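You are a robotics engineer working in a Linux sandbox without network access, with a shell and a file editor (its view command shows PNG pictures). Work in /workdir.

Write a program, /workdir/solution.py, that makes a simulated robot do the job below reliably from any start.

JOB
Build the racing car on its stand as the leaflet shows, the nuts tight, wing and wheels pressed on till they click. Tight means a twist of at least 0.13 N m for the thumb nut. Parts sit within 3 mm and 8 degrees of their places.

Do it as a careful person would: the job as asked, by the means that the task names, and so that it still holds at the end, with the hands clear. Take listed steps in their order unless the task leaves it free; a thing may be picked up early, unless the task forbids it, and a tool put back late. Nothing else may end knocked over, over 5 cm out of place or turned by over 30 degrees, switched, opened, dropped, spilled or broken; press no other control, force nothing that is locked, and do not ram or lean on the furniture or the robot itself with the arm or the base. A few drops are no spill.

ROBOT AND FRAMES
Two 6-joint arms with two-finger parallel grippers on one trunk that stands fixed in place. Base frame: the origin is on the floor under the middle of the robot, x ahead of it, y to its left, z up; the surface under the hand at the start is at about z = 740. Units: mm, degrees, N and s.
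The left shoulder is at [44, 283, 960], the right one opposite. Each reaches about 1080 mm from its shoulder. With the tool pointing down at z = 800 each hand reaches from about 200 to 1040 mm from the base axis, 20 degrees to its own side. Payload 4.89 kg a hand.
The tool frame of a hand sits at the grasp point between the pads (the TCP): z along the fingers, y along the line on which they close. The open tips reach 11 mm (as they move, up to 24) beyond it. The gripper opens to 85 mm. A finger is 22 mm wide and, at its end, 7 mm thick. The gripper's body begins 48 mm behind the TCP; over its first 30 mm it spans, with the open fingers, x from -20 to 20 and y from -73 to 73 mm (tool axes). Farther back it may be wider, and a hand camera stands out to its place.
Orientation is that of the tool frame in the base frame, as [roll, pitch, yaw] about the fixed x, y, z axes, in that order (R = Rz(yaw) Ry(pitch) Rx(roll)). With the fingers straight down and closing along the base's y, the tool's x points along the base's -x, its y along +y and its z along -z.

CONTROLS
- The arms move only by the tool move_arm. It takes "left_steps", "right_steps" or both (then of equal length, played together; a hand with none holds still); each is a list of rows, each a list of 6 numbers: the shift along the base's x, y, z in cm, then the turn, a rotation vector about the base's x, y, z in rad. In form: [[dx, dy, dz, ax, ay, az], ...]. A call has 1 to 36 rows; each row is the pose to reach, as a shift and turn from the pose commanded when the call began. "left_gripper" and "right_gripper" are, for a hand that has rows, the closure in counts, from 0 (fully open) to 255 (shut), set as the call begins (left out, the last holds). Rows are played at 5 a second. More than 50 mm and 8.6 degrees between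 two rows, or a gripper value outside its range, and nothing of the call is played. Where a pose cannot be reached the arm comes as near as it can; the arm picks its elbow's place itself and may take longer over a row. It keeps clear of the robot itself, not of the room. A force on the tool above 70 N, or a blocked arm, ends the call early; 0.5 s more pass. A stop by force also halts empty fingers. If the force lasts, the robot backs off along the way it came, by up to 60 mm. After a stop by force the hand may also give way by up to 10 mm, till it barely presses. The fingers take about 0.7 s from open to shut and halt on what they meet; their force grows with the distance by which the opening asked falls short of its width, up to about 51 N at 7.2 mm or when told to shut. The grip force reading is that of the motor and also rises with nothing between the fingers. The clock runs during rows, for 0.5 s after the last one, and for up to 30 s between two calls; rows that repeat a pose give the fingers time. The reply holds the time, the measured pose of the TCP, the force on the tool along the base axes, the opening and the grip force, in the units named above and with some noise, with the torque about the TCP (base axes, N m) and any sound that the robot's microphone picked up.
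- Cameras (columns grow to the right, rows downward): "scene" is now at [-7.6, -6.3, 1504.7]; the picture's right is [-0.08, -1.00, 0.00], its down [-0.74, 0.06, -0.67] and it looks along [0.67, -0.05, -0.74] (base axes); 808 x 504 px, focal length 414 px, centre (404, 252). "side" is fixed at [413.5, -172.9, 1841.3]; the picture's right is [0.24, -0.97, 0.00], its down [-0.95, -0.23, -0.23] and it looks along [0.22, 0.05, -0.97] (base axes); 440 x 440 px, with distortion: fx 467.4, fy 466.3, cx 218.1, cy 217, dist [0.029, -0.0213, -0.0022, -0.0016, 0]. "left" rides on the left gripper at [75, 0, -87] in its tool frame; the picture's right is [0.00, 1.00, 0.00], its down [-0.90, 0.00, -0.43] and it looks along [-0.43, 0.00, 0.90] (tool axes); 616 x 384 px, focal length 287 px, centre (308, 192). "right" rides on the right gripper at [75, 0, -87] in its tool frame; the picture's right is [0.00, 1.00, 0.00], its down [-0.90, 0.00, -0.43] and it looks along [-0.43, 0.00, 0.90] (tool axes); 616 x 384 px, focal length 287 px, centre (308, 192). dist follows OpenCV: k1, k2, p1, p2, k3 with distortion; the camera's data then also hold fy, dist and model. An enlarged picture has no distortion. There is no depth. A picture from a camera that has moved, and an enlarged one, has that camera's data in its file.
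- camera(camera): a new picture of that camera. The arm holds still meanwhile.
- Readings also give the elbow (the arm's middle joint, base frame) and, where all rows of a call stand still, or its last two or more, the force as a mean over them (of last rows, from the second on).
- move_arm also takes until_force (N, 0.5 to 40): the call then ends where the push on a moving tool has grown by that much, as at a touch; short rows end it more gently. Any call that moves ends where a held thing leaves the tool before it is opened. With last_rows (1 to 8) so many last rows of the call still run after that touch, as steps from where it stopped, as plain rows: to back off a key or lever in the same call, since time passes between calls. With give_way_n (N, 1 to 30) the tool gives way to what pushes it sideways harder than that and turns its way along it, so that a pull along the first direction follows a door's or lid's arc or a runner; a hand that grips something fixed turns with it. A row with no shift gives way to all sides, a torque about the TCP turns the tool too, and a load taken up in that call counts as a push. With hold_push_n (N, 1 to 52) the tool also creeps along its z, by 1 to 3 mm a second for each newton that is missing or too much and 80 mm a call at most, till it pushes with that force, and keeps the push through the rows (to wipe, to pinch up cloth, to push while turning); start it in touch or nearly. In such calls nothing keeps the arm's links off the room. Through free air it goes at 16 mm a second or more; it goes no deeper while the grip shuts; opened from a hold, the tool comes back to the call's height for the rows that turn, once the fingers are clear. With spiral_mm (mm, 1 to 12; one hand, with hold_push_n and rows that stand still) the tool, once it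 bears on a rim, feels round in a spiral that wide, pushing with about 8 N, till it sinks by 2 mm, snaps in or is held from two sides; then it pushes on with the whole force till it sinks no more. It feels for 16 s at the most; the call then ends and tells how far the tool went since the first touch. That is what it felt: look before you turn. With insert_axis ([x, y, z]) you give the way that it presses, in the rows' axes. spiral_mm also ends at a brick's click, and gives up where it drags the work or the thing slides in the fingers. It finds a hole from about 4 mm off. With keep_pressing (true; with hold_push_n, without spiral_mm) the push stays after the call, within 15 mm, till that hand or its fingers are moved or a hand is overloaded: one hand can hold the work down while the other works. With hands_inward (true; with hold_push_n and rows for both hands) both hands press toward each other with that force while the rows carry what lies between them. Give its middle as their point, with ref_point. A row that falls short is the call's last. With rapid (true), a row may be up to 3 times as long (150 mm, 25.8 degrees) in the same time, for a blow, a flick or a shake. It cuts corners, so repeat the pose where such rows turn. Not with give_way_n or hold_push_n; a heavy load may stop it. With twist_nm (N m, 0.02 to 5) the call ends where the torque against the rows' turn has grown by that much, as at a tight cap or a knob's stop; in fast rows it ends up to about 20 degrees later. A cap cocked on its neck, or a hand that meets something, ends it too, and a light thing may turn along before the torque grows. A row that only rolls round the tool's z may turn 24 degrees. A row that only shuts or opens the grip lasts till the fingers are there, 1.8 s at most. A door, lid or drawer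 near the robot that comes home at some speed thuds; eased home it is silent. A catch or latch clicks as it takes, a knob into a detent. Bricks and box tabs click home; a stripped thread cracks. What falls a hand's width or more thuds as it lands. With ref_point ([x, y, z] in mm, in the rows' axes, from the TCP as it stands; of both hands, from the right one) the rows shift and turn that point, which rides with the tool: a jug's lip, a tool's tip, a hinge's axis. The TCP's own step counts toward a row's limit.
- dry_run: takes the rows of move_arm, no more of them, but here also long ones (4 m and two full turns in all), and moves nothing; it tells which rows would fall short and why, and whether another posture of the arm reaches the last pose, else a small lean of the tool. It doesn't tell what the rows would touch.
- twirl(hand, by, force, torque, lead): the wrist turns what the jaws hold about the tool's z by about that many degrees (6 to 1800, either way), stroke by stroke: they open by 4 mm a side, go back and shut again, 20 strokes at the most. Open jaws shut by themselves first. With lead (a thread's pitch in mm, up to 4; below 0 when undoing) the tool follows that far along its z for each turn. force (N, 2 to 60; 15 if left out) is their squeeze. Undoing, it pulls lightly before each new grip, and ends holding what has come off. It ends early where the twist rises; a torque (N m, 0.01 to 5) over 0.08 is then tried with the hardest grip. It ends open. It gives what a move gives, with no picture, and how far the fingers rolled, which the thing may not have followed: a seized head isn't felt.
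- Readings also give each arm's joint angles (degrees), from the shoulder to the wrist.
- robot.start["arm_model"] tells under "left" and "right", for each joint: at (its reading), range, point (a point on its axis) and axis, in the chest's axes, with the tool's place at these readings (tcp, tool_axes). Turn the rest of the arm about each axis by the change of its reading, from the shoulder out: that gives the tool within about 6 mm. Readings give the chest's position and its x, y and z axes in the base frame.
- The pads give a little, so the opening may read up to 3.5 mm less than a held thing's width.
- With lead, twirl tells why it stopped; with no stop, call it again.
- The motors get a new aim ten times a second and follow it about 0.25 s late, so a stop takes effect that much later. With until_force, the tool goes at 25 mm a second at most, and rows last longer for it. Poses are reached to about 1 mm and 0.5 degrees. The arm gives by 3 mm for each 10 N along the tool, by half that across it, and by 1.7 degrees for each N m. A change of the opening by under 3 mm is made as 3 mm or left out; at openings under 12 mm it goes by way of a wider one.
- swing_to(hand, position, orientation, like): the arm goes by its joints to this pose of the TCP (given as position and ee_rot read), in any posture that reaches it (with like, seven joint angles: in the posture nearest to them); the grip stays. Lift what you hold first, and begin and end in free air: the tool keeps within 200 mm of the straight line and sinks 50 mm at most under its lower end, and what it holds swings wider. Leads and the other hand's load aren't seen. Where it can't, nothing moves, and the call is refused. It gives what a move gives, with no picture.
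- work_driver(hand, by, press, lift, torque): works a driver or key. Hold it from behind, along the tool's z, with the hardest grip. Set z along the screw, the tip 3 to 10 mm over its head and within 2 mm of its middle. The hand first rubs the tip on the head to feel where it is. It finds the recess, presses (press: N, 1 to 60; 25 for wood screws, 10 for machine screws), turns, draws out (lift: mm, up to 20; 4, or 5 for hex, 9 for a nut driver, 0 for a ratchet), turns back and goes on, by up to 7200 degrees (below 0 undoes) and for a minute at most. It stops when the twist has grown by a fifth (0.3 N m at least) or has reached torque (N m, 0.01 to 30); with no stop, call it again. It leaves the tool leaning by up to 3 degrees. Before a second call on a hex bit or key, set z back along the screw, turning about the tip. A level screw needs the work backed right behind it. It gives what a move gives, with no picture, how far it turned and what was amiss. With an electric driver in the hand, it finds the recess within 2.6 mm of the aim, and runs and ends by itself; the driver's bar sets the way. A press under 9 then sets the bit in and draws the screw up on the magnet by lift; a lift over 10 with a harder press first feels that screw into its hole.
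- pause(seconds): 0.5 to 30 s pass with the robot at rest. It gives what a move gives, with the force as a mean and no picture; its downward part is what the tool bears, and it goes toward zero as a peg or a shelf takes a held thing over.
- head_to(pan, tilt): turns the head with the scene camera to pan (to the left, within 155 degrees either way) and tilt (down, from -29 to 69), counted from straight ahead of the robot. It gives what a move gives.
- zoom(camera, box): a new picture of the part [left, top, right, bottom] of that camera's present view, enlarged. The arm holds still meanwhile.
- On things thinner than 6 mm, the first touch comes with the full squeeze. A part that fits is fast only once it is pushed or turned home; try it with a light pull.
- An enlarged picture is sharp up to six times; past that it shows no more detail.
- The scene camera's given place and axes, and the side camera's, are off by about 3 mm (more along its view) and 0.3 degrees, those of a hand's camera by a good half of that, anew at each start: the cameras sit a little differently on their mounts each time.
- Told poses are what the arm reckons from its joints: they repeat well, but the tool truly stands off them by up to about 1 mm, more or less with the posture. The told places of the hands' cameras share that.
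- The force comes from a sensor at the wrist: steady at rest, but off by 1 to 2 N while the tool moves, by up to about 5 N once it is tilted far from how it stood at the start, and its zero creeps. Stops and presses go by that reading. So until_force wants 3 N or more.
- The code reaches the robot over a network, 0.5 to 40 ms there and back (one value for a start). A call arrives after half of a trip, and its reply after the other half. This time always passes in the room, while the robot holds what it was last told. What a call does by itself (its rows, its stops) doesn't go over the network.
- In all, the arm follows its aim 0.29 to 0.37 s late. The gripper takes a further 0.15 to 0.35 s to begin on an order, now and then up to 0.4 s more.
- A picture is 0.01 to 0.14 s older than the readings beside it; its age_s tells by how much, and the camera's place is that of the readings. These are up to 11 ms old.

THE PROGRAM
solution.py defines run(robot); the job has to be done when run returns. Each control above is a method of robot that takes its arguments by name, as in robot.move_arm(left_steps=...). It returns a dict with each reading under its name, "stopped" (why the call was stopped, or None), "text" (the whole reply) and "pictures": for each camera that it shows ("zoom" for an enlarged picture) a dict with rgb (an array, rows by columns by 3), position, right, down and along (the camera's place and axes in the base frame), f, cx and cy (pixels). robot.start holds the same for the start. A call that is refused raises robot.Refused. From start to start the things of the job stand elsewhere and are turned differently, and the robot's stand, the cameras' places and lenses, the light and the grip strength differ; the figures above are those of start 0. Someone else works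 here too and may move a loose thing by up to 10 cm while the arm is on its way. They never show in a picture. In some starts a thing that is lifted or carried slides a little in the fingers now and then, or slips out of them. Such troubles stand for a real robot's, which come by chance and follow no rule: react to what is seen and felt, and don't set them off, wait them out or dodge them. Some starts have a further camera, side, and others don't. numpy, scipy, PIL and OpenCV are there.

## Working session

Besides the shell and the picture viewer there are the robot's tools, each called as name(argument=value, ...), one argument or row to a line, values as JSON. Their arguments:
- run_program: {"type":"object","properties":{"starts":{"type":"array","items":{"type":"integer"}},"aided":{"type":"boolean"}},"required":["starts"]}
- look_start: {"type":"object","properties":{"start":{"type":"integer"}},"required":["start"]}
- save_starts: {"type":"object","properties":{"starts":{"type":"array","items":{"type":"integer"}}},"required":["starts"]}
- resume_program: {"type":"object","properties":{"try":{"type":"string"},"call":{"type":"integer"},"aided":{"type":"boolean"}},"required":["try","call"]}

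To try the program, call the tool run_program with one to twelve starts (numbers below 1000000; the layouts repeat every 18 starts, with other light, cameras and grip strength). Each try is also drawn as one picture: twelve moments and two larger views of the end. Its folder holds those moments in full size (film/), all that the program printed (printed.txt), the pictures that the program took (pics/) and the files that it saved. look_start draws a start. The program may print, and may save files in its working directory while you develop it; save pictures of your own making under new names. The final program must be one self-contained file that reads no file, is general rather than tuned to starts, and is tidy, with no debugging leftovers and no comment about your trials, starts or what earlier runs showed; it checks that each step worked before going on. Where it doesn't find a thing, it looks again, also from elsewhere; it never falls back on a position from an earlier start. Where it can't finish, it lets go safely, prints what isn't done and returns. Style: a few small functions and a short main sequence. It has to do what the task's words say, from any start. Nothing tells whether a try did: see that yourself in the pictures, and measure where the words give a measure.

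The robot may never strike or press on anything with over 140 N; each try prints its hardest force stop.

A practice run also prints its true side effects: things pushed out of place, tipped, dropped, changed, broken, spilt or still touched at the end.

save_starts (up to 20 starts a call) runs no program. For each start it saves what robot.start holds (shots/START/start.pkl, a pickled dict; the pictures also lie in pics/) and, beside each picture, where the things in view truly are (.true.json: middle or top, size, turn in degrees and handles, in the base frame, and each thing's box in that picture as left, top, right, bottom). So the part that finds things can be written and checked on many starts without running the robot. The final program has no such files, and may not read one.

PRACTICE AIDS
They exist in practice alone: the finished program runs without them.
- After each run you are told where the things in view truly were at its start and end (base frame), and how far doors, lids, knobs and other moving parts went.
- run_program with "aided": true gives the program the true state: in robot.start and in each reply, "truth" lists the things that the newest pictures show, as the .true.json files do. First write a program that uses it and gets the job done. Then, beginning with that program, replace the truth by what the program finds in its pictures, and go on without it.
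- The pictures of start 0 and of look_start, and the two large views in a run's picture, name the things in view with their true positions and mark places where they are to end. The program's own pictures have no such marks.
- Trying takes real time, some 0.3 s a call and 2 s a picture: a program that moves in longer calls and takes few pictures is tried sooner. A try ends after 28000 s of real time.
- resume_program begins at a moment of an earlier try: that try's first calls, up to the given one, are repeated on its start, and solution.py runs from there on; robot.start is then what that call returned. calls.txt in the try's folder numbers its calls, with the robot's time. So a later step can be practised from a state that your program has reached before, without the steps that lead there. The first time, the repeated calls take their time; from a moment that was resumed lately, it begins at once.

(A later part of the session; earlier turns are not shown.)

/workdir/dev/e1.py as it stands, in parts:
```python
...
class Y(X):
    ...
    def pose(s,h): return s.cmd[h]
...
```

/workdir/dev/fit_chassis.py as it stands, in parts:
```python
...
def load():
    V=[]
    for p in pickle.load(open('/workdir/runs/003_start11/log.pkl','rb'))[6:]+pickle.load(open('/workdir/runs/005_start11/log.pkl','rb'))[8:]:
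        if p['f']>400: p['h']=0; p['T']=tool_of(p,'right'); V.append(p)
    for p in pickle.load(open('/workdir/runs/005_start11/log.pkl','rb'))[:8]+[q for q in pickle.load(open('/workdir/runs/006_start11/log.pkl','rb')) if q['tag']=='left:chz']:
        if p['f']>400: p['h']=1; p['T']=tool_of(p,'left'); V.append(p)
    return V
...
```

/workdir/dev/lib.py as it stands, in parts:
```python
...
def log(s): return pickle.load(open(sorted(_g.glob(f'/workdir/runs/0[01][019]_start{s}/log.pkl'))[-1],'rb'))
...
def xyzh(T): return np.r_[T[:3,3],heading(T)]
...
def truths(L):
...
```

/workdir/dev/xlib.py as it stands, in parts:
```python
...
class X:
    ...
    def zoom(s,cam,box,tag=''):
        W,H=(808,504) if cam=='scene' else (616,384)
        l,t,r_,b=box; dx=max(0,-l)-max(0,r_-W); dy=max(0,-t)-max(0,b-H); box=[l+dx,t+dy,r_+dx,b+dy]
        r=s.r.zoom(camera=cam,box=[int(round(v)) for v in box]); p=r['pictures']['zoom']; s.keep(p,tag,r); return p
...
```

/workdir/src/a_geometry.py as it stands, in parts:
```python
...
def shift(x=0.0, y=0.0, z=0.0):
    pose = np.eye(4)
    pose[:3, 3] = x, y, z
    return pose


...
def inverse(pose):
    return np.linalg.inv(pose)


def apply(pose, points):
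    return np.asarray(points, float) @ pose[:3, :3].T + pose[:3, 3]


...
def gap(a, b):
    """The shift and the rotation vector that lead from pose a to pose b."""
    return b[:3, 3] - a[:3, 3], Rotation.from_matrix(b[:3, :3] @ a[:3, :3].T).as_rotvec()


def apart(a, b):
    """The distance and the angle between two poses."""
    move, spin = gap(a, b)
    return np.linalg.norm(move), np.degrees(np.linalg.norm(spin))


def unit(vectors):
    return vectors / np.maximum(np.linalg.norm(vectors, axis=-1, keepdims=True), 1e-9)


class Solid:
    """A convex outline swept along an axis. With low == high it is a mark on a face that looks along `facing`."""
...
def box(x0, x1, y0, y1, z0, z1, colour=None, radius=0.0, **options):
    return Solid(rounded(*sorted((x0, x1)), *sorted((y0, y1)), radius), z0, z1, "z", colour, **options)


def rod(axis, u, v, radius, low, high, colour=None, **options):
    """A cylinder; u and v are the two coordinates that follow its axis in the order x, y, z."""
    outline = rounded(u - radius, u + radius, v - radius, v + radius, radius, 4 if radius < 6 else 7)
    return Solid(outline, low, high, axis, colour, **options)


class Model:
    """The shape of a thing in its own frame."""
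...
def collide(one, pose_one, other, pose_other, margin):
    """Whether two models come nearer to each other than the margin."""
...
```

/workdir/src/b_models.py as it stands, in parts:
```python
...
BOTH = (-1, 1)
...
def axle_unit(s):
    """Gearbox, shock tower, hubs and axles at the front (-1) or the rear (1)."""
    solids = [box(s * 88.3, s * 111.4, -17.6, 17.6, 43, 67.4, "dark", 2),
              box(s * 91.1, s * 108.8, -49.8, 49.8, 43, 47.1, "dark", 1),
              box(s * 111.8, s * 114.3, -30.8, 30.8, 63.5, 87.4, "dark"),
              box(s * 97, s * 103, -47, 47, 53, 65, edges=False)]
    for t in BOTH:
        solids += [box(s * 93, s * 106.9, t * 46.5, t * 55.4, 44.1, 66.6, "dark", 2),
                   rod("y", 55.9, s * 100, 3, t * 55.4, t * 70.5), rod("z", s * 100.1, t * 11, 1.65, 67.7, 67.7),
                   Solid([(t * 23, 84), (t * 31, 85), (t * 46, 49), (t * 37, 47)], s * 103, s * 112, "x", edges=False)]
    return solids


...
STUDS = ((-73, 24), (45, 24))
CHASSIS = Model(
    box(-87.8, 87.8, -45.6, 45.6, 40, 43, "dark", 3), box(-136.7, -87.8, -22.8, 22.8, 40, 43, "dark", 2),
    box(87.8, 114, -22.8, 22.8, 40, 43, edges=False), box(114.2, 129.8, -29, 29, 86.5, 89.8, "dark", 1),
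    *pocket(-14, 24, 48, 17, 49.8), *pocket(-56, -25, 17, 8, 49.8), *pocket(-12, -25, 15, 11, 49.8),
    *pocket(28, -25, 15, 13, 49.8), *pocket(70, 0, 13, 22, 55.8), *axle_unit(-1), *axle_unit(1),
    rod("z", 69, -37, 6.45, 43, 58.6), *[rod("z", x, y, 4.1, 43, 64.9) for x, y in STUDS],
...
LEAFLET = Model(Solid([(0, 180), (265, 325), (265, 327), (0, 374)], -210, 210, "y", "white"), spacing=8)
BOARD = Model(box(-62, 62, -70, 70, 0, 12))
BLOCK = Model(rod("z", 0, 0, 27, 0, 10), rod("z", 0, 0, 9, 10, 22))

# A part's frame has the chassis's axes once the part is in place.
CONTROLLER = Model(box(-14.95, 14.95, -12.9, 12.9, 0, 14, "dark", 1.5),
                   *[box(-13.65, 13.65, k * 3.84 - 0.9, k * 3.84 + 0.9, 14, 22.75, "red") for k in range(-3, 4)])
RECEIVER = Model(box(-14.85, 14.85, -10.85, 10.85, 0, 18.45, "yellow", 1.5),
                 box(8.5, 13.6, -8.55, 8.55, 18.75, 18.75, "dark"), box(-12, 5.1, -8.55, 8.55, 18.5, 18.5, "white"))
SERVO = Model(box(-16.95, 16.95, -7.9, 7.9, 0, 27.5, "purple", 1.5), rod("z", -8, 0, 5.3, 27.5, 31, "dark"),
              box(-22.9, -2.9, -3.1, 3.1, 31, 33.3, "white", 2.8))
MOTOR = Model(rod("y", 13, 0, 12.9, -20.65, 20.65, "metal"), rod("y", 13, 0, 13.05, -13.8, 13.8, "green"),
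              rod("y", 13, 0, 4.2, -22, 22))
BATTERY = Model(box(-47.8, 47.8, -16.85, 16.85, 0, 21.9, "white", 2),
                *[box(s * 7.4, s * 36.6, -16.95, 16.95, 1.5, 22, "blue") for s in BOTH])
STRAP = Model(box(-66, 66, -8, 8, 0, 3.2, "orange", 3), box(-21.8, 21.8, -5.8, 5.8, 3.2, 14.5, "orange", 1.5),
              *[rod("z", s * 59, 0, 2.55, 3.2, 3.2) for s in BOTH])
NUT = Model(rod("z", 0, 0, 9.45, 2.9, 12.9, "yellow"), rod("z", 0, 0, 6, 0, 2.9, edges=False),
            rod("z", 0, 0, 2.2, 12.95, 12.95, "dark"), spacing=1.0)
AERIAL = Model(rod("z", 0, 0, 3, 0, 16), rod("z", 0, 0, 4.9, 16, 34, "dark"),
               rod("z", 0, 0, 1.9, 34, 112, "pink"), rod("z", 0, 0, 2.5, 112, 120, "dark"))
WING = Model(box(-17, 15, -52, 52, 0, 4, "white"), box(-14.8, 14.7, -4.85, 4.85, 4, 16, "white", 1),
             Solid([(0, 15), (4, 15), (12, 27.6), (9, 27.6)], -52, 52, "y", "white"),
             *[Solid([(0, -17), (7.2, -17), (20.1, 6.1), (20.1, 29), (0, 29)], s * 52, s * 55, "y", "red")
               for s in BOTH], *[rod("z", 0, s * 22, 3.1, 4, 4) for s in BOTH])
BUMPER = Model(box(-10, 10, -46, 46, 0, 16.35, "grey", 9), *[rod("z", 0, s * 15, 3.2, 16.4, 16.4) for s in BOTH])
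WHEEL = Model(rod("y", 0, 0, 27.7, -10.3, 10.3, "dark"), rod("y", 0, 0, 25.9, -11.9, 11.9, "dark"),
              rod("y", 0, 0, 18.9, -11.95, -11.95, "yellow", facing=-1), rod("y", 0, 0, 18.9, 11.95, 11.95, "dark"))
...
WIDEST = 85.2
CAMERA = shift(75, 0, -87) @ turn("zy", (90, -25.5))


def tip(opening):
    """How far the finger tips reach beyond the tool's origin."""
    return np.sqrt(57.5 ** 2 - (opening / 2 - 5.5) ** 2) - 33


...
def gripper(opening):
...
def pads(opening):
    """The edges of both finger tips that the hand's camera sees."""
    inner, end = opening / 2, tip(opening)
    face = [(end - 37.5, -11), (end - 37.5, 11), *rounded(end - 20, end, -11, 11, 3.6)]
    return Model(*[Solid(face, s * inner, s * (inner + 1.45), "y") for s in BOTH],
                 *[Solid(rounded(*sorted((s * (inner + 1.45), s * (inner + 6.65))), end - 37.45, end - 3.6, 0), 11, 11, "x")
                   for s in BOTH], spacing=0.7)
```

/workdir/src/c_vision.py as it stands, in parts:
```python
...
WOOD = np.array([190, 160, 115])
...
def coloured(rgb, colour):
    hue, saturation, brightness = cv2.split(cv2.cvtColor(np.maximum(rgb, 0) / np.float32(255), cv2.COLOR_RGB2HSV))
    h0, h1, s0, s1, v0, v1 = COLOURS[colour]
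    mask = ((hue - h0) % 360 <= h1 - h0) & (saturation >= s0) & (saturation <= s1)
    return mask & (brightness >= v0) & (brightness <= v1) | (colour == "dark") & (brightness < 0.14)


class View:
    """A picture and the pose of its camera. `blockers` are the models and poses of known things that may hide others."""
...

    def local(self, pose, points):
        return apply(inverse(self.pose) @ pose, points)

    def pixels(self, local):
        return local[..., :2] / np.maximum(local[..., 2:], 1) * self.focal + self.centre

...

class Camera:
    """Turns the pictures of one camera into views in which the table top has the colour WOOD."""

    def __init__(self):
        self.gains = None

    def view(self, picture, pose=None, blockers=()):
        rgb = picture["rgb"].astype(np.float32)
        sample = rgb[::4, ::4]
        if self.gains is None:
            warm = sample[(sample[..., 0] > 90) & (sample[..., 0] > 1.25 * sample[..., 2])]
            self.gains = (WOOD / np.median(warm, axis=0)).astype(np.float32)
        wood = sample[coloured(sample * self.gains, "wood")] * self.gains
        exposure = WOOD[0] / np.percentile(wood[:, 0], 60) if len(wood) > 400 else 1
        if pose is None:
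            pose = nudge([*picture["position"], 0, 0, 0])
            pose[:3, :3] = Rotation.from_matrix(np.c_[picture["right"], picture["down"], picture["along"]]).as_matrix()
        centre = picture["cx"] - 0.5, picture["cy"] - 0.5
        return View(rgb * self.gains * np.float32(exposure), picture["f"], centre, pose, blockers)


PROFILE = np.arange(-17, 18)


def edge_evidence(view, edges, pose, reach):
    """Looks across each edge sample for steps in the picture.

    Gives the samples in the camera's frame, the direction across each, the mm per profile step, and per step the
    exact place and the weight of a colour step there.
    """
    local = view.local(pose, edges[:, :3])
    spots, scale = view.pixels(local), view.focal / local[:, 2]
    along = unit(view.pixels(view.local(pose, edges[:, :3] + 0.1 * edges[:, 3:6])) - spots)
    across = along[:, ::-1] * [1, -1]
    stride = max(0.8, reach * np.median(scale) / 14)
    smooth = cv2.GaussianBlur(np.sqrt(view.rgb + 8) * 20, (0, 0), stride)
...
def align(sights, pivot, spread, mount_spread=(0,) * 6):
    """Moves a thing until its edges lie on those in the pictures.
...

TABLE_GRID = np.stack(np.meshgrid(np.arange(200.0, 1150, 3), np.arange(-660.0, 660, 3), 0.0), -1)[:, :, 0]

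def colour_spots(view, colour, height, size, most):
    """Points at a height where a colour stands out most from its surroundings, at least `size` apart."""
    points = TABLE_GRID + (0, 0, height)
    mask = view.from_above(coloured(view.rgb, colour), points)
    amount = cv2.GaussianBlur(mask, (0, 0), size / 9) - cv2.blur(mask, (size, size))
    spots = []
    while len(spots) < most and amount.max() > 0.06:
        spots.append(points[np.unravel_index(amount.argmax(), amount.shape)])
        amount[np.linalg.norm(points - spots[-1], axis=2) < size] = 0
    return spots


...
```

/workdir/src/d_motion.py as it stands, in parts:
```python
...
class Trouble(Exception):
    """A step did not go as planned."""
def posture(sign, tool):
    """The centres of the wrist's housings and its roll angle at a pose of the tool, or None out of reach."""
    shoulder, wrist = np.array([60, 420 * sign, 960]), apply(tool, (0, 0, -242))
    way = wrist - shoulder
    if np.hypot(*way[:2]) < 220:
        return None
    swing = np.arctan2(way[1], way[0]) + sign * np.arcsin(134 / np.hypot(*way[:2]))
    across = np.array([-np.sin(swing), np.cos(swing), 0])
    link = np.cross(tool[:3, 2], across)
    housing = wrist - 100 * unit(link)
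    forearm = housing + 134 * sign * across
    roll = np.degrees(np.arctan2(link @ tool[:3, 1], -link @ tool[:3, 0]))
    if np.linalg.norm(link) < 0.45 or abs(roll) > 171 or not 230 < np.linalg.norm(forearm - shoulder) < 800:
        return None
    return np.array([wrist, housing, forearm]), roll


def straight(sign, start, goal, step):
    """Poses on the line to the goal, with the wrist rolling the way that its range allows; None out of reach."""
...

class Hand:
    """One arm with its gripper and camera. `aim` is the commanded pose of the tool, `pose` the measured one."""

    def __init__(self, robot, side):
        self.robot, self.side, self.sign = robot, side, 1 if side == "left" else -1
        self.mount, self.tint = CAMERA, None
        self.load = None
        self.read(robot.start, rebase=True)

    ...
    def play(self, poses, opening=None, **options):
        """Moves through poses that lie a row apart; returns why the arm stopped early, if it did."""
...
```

```bash
cd /workdir && python3 - <<'E'
import re
p='src/b_models.py'; s=open(p).read()
s=s.replace('''rod("z", s * 100.1, t * 11, 1.65, 67.7, 67.7),
                   Solid([(t * 23, 84), (t * 31, 85), (t * 46, 49), (t * 37, 47)], s * 103, s * 112, "x", edges=False)]''','''rod("z", s * 100.1, t * 11, 1.65, 67.7, 67.7)]''')
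s=s.replace('''BOARD = Model(box(-62, 62, -70, 70, 0, 12))
BLOCK = Model(rod("z", 0, 0, 27, 0, 10), rod("z", 0, 0, 9, 10, 22))
''','''RACK = Model(box(-38, 38, -24, 42, -36, -22))
BLOCK = Model(rod("z", 0, 0, 27, -8, 2), rod("z", 0, 0, 9, 2, 14))
''')
s=s.replace('''CAMERA = shift(75, 0, -87) @ turn("zy", (90, -25.5))
''','''CAMERA = shift(75, 0, -87) @ turn("zy", (90, -25.5))
# The camera's case, the plug and the wrist, with room to spare.
BULK = Model(box(40, 102, -24, 24, -125, -76), box(-58, -30, -21, 21, -127, -77), rod("z", 0, 0, 44, -305, -96))
''')
open(p,'w').write(s)

p='src/c_vision.py'; s=open(p).read()
a=s.index('class Camera:'); b=s.index('PROFILE =')
s=s[:a]+'''class Camera:
    """Takes the pictures of one camera, tinted so that the table top has the colour WOOD."""

    def __init__(self, robot, name):
        self.robot, self.name, self.first, self.gains = robot, name, robot.start["pictures"][name], None

    def view(self, picture, pose):
        rgb = picture["rgb"].astype(np.float32)
        sample = rgb[::4, ::4]
        if self.gains is None:
            warm = sample[(sample[..., 0] > 90) & (sample[..., 0] > 1.25 * sample[..., 2])]
            self.gains = np.float32(WOOD / np.median(warm, axis=0) if len(warm) > 400 else (1, 1, 1))
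        wood = sample[coloured(sample * self.gains, "wood")] * self.gains
        exposure = WOOD[0] / np.percentile(wood[:, 0], 60) if len(wood) > 400 else 1
        centre = picture["cx"] - 0.5, picture["cy"] - 0.5
        return View(rgb * self.gains * np.float32(exposure), picture["f"], centre, pose)

    def snap(self, pose, points=None):
        """A new view from the camera at this pose; given points, an enlarged one that shows them."""
        if points is None:
            return self.view(self.robot.camera(camera=self.name)["pictures"][self.name], pose)
        whole = View(self.first["rgb"], self.first["f"], (self.first["cx"], self.first["cy"]), pose)
        spots = whole.pixels(whole.local(np.eye(4), points))
        span = whole.size * np.clip((np.ptp(spots, axis=0) / whole.size).max(), 0.25, 1)
        corner = np.clip((spots.min(0) + spots.max(0) - span) / 2, 0, whole.size - span)
        frame = [int(edge) for edge in (*corner, *corner + span)]
        return self.view(self.robot.zoom(camera=self.name, box=frame)["pictures"]["zoom"], pose)


def around(point, radius):
    """Points on a ball, to frame a picture with."""
    return point + radius * np.vstack([np.eye(3), -np.eye(3), unit(np.array(list(product(BOTH, repeat=3))))])


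'''+s[b:]
s=s.replace('''    def local(self, pose, points):''','''    def behind(self, blockers):
        return View(self.rgb, self.focal, self.centre, self.pose, blockers)

    def local(self, pose, points):''')
s=s.replace('''TABLE_GRID = np.stack(np.meshgrid(np.arange(200.0, 1150, 3), np.arange(-660.0, 660, 3), 0.0), -1)[:, :, 0]''','''TABLE = 740.0
TABLE_GRID = np.stack(np.meshgrid(np.arange(200.0, 1150, 3), np.arange(-660.0, 660, 3), TABLE), -1)[:, :, 0]''')
s=s.replace('"""Points at a height where','"""Points at a height over the table where')
open(p,'w').write(s)

p='src/d_motion.py'; s=open(p).read()
a=s.index('class Hand:')
s=s[:a]+'''def play(robot, paths, opening=None, **options):
    """Moves hands through poses that lie a row apart; returns the last reply."""
    for first in range(0, max(map(len, paths.values())), 36):
        for hand, poses in paths.items():
            steps = [gap(hand.aim, pose) for pose in poses[first:first + 36]]
            options[hand.side + "_steps"] = [np.r_[move / 10, spin].tolist() for move, spin in steps]
            if opening is not None:
                options[hand.side + "_gripper"] = int(round(255 * np.clip(1 - opening / WIDEST, 0, 1)))
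        reply = robot.move_arm(**options)
        for hand, poses in paths.items():
            hand.aim = poses[first:first + 36][-1]
            hand.read(reply)
        if reply["stopped"]:
            break
    return reply


class Hand:
    """One arm with its gripper and camera.

    `aim` is the commanded pose of the tool and `pose` the measured one. While it has a `load`, `hold` is the tool's
    pose in the frame of that thing. From among things, `way_out` is the free pose to draw back to.
    """

    def __init__(self, robot, side):
        self.robot, self.side, self.sign = robot, side, 1 if side == "left" else -1
        self.camera, self.mount = Camera(robot, side), CAMERA
        self.load = self.hold = self.width = self.way_out = None
        self.read(robot.start)
        self.aim = self.pose

    def read(self, reply):
        self.pose = shift(*reply[self.side + "_position"]) @ turn("xyz", reply[self.side + "_ee_rot"])
        self.opening = reply[self.side + "_opening"]
        self.force = np.array(reply.get(self.side + "_mean force", reply[self.side + "_contact_force"]))
        if reply.get("stopped"):
            self.aim = self.pose

    def holds(self):
        return self.width - min(7, self.width / 2) < self.opening < self.width + 3

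    def check_load(self, reply):
        if self.load and ("left the tool" in (reply["stopped"] or "") or not self.holds()):
            raise Trouble(f"the {self.load.kind.name} slipped out of the fingers")

    def follow(self, poses, opening=None):
        reply = play(self.robot, {self: poses + poses[-1:]}, opening)
        self.check_load(reply)
        distance, angle = apart(self.pose, poses[-1])
        if reply["stopped"] or distance > 6 or angle > 3:
            self.aim = self.pose
            raise Trouble(f"the {self.side} arm did not arrive")

    def line(self, goal, step):
        poses = straight(self.sign, self.aim, goal, step)
        if poses is None:
            raise Trouble(f"the {self.side} arm cannot reach that far")
        return poses

    def move(self, goal, step=20):
        self.follow(self.line(goal, step))

    def feel(self, goal, force, step):
        """Moves gently to the goal; returns whether it touched something on the way."""
        reply = play(self.robot, {self: self.line(goal, step)}, until_force=force)
        self.check_load(reply)
        return bool(reply["stopped"])

    def grip(self, opening):
        play(self.robot, {self: [self.aim] * 5}, opening)

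    def draw_back(self):
        if self.way_out is not None:
            self.move(self.way_out)
            self.way_out = None

    def look(self, *frames):
        """Lets the arm settle and takes a view for each frame of points, a whole picture for None."""
        self.read(self.robot.pause(seconds=0.5))
        if max(apart(self.aim, self.pose)) > 0.8:
            self.aim = self.pose
        return [self.camera.snap(self.pose @ self.mount, points) for points in frames]

    def calibrate(self):
        """Finds how the camera sits on its mount from where it sees the finger tips."""
        sights = []
        for opening in (12, 40, 85):
            self.grip(opening)
            view, = self.look(apply(self.pose, np.vstack([pads(85).corners, pads(12).corners])))
            sights.append((view, pads(self.opening), self.pose, False))
        self.mount = self.mount @ align(sights, self.pose, (0,) * 6, (2, 2, 3, 0.12, 0.15, 0.15))[1]

    def shapes(self):
        carried = [(self.load.kind.model, self.pose @ inverse(self.hold))] if self.load else []
        return [(gripper(round(self.opening)), self.pose), *carried]
'''
s=s.replace('''    link = np.cross(tool[:3, 2], across)
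''','''    x, y, z = tool[:3, 2]
    link = np.array([-z * across[1], z * across[0], x * across[1] - y * across[0]])
''')
open(p,'w').write(s)
E
cat > src/e_parts.py <<'E'


# ---------------------------------------------------------------- the parts and their places

ONE_WAY = [np.eye(4)]
TWO_WAYS = [np.eye(4), turn("z", 180)]
UP = np.array([0.0, 0.0, 1.0])


def any_way(axis):
    return [turn(axis, angle) for angle in range(0, 360, 15)]


@dataclass(eq=False)
class Kind:
    """A sort of part."""
    name: str
    model: Model
    colour: str             # the colour by which it is spotted
    twins: list             # turns that make no difference to it
    grips: list             # points to grip, each with the axis along which the fingers close and the width there
    travel: float           # how far it slides into its place
    short: float = 0.0      # how much of that it is not led by a light push
    inward: tuple = (0, 0, -1)
    count: int = 1
    holder: Model = None    # what it stands in until it is taken

    @cached_property
    def rests(self):
        """Its ways to lie, the usual one first, each as a pose over the table and the yaw after which it repeats."""
        rests, ups = [], []
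        for tipped in (turn(axis, angle) for axis, angle in zip("xxxyyx", (0, 90, -90, 90, -90, 180))):
            same = [(tipped @ twin)[2, :3] for twin in self.twins]
            if not any(up @ same[0] > 0.99 for up in ups):
                ups += same
                period = 360 // sum(up @ same[0] > 0.99 for up in same)
                rests.append((shift(z=-apply(tipped, self.model.corners)[:, 2].min()) @ tipped, period))
        return [(shift(z=-self.holder.low[2]), rests[0][1]), *rests] if self.holder else rests

    @cached_property
    def holds(self):
        """The ways to hold it: the tool's pose in its frame, the width there, and how poor a hold that is."""
        holds = []
        for rank, (point, axis, width) in enumerate(self.grips):
            for lean, roll, depth in product(range(0, 360, 15), (0, 180), (9, 6, 3.5)):
                facing = turn("zyz", (roll, 180 + lean, 90 * (axis == "x")))
                hold = shift(*point) @ facing @ shift(z=depth - tip(width))
                if not collide(self.model, np.eye(4), gripper(round(width + 4)), hold, 1.2):
                    holds.append((hold, width, 2 * (9 - depth) + rank))
        return holds


@dataclass(eq=False)
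class Thing:
    """A part with its pose. It is `sure` once a hand has seen it there from near by."""
    kind: Kind
    pose: np.ndarray
    sure: bool = False

    @property
    def middle(self):
        return apply(self.pose, self.kind.model.middle)

    def holder(self):
        stands = self.kind.holder and abs(self.pose[2, 3] + self.kind.holder.low[2] - TABLE) < 2.5
        return [(self.kind.holder, self.pose)] if stands else []


chassis = Kind("chassis", CHASSIS, "dark", ONE_WAY, [((-12, -3.5, 48), "y", 20.1)], 3)
controller = Kind("controller", CONTROLLER, "red", TWO_WAYS, [((0, 0, 13), "y", 25.8), ((0, 0, 13), "x", 29.9)], 7)
receiver = Kind("receiver", RECEIVER, "yellow", ONE_WAY, [((0, 0, 12.5), "y", 21.7), ((0, 0, 12.5), "x", 29.7)], 7)
servo = Kind("servo", SERVO, "purple", ONE_WAY, [((0, 0, 19), "y", 15.8), ((0, 0, 16), "x", 33.9)], 7)
motor = Kind("motor", MOTOR, "green", TWO_WAYS, [((0, 0, 19), "y", 44), ((0, 0, 13), "x", 26.1)], 13)
battery = Kind("battery", BATTERY, "blue", TWO_WAYS, [((x, 0, 15), "y", 33.8) for x in (0, -28, 28)], 7)
strap = Kind("strap", STRAP, "orange", TWO_WAYS, [((x, 0, 9), "y", 11.6) for x in (0, -14, 14)], 11)
nut = Kind("thumb nut", NUT, "yellow", any_way("z"), [((0, 0, 7), "y", 18.9)], 8, short=8, count=2)
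aerial = Kind("aerial", AERIAL, "pink", any_way("z"), [((0, 0, 104), "y", 4.4)], 16, holder=BLOCK)
wing = Kind("wing", WING, "white", ONE_WAY, [((0, 0, 10), "y", 9.7)], 11, short=5)
bumper = Kind("bumper", BUMPER, "grey", TWO_WAYS, [((0, y, 11), "x", 20) for y in (0, -43.5, 43.5)], 23, short=12)
wheel = Kind("wheel", WHEEL, "dark", any_way("y"), [((0, 0, 0), "x", 55.4), ((0, 0, 12), "y", 23.8)], 15, short=6,
             inward=(0, 1, 0), count=4, holder=RACK)
# The easiest to tell come first, so that what they cover is not taken for one of the others.
KINDS = (wheel, battery, strap, wing, servo, motor, controller, aerial, receiver, nut, bumper)

# The leaflet's steps, with the seats in the chassis's frame.
STEPS = [(controller, [shift(28, -25, 43)]), (receiver, [shift(-12, -25, 43)]), (servo, [shift(-56, -25, 43)]),
         (motor, [shift(70, 0, 43)]), (battery, [shift(-14, 24, 43)]), (strap, [shift(-14, 24, 65)]),
         *[(nut, [shift(x, y, 68.2)]) for x, y in STUDS],
         (aerial, [shift(69, -37, 43)]), (wing, [shift(124, 0, 89.8)]), (bumper, [shift(-128, 0, 43)]),
         *[(wheel, [shift(x, -67.4, 56), shift(x, 67.4, 56) @ turn("z", 180)]) for x in (100, -100)]]
E
cd dev && cat > t1.py <<'E'
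from lib import *
for k in (chassis,*KINDS):
    t=time.time(); H=k.holds
    up=[(round(apply(h,(0,0,tip(w)))[2],1),w) for h,w,c in H if h[2,2]<-.999]
    print(k.name,len(H),sorted(set((float(a),b) for a,b in up)),[(round(float(r[2,3]),1),int(p)) for r,p in k.rests],round(time.time()-t,2))
L=log(0); print([t for t in L[0]['truth'] if t['name'] in('car motor','racing wheel','aerial tube')][:3])
for s in (0,3,10):
    W=[P for n,P in truths(log(s)) if n=='racing wheel']; print([xyzh(inverse(W[0])@P) for P in W])
E
OMP_NUM_THREADS=1 python3 t1.py
```

```text
chassis 2 [(44.5, 20.1)] [(-40.0, 360), (70.5, 360), (70.5, 360), (129.8, 360), (136.7, 360), (100.0, 360)] 0.11
wheel 288 [(-9.0, 55.4), (-6.0, 55.4), (-3.5, 55.4), (3.0, 23.8), (6.0, 23.8), (8.5, 23.8)] [(36.0, 360), (27.7, 360), (11.9, 15), (11.9, 15)] 0.07
battery 296 [(6.0, 33.8), (9.0, 33.8), (11.5, 33.8)] [(0.0, 180), (16.9, 360), (47.8, 360), (22.0, 180)] 0.07
strap 6 [(5.5, 11.6)] [(0.0, 180), (8.0, 360), (66.0, 360), (14.5, 180)] 0.05
wing 2 [(6.5, 9.7)] [(0.0, 360), (55.0, 360), (55.0, 360), (29.0, 360), (17.0, 360), (20.1, 360)] 0.04
servo 226 [(10.0, 15.8), (13.0, 15.8), (15.5, 15.8)] [(0.0, 360), (7.9, 360), (7.9, 360), (16.9, 360), (22.9, 360), (33.3, 360)] 0.05
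motor 288 [(4.0, 26.1), (7.0, 26.1), (9.5, 26.1), (10.0, 44), (13.0, 44), (15.5, 44)] [(0.1, 180), (22.0, 360), (13.0, 360), (26.1, 180)] 0.09
controller 288 [(4.0, 25.8), (4.0, 29.9), (7.0, 25.8), (7.0, 29.9), (9.5, 25.8), (9.5, 29.9)] [(0.0, 180), (12.9, 360), (14.9, 360), (22.8, 180)] 0.06
aerial 126 [(95.0, 4.4), (98.0, 4.4), (100.5, 4.4)] [(8.0, 15), (0.0, 15), (4.9, 360), (120.0, 15)] 0.04
receiver 288 [(3.5, 21.7), (3.5, 29.7), (6.5, 21.7), (6.5, 29.7), (9.0, 21.7), (9.0, 29.7)] [(0.0, 360), (10.8, 360), (10.8, 360), (14.8, 360), (14.8, 360), (18.4, 360)] 0.05
thumb nut 144 [(-2.0, 18.9), (1.0, 18.9), (3.5, 18.9)] [(0.0, 15), (9.4, 360), (12.9, 15)] 0.03
bumper 384 [(2.0, 20), (5.0, 20), (7.5, 20)] [(0.0, 180), (46.0, 360), (10.0, 360), (16.4, 180)] 0.05
[{'name': 'car motor', 'centre': [815.0, -192.0, 753.0], 'size': [44.0, 26.0, 26.0], 'yaw': -21.0, 'tilt': 0, 'foot_top_z': [740.0, 766.0]}, {'name': 'aerial tube', 'centre': [644.0, -340.0, 808.0], 'size': [10.0, 10.0, 120.0], 'yaw': -109.0, 'tilt': 0, 'foot_top_z': [748.0, 868.0]}, {'name': 'racing wheel', 'centre': [511.0, 125.0, 776.0], 'size': [56.0, 56.0, 24.0], 'yaw': 20.0, 'tilt': 90, 'foot_top_z': [747.0, 805.0]}]
[array([ 0., -0.,  0., -0.]), array([  0.28,  68.01,   0.  , 180.  ]), array([-83.81,   0.71,   0.  ,  -0.  ]), array([-83.54,  68.71,   0.  , 180.  ])]
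[array([0., 0., 0., 0.]), array([  -0.63,   68.06,    0.  , -180.  ]), array([-84.05,  -0.07,   0.  ,   0.  ]), array([ -84.68,   68.  ,    0.  , -180.  ])]
[array([ 0.,  0.,  0., -0.]), array([  0.09,  68.  ,   0.  , 180.  ]), array([-84.12,   0.58,   0.  ,  -0.  ]), array([-84.03,  68.58,   0.  , 180.  ])]
```

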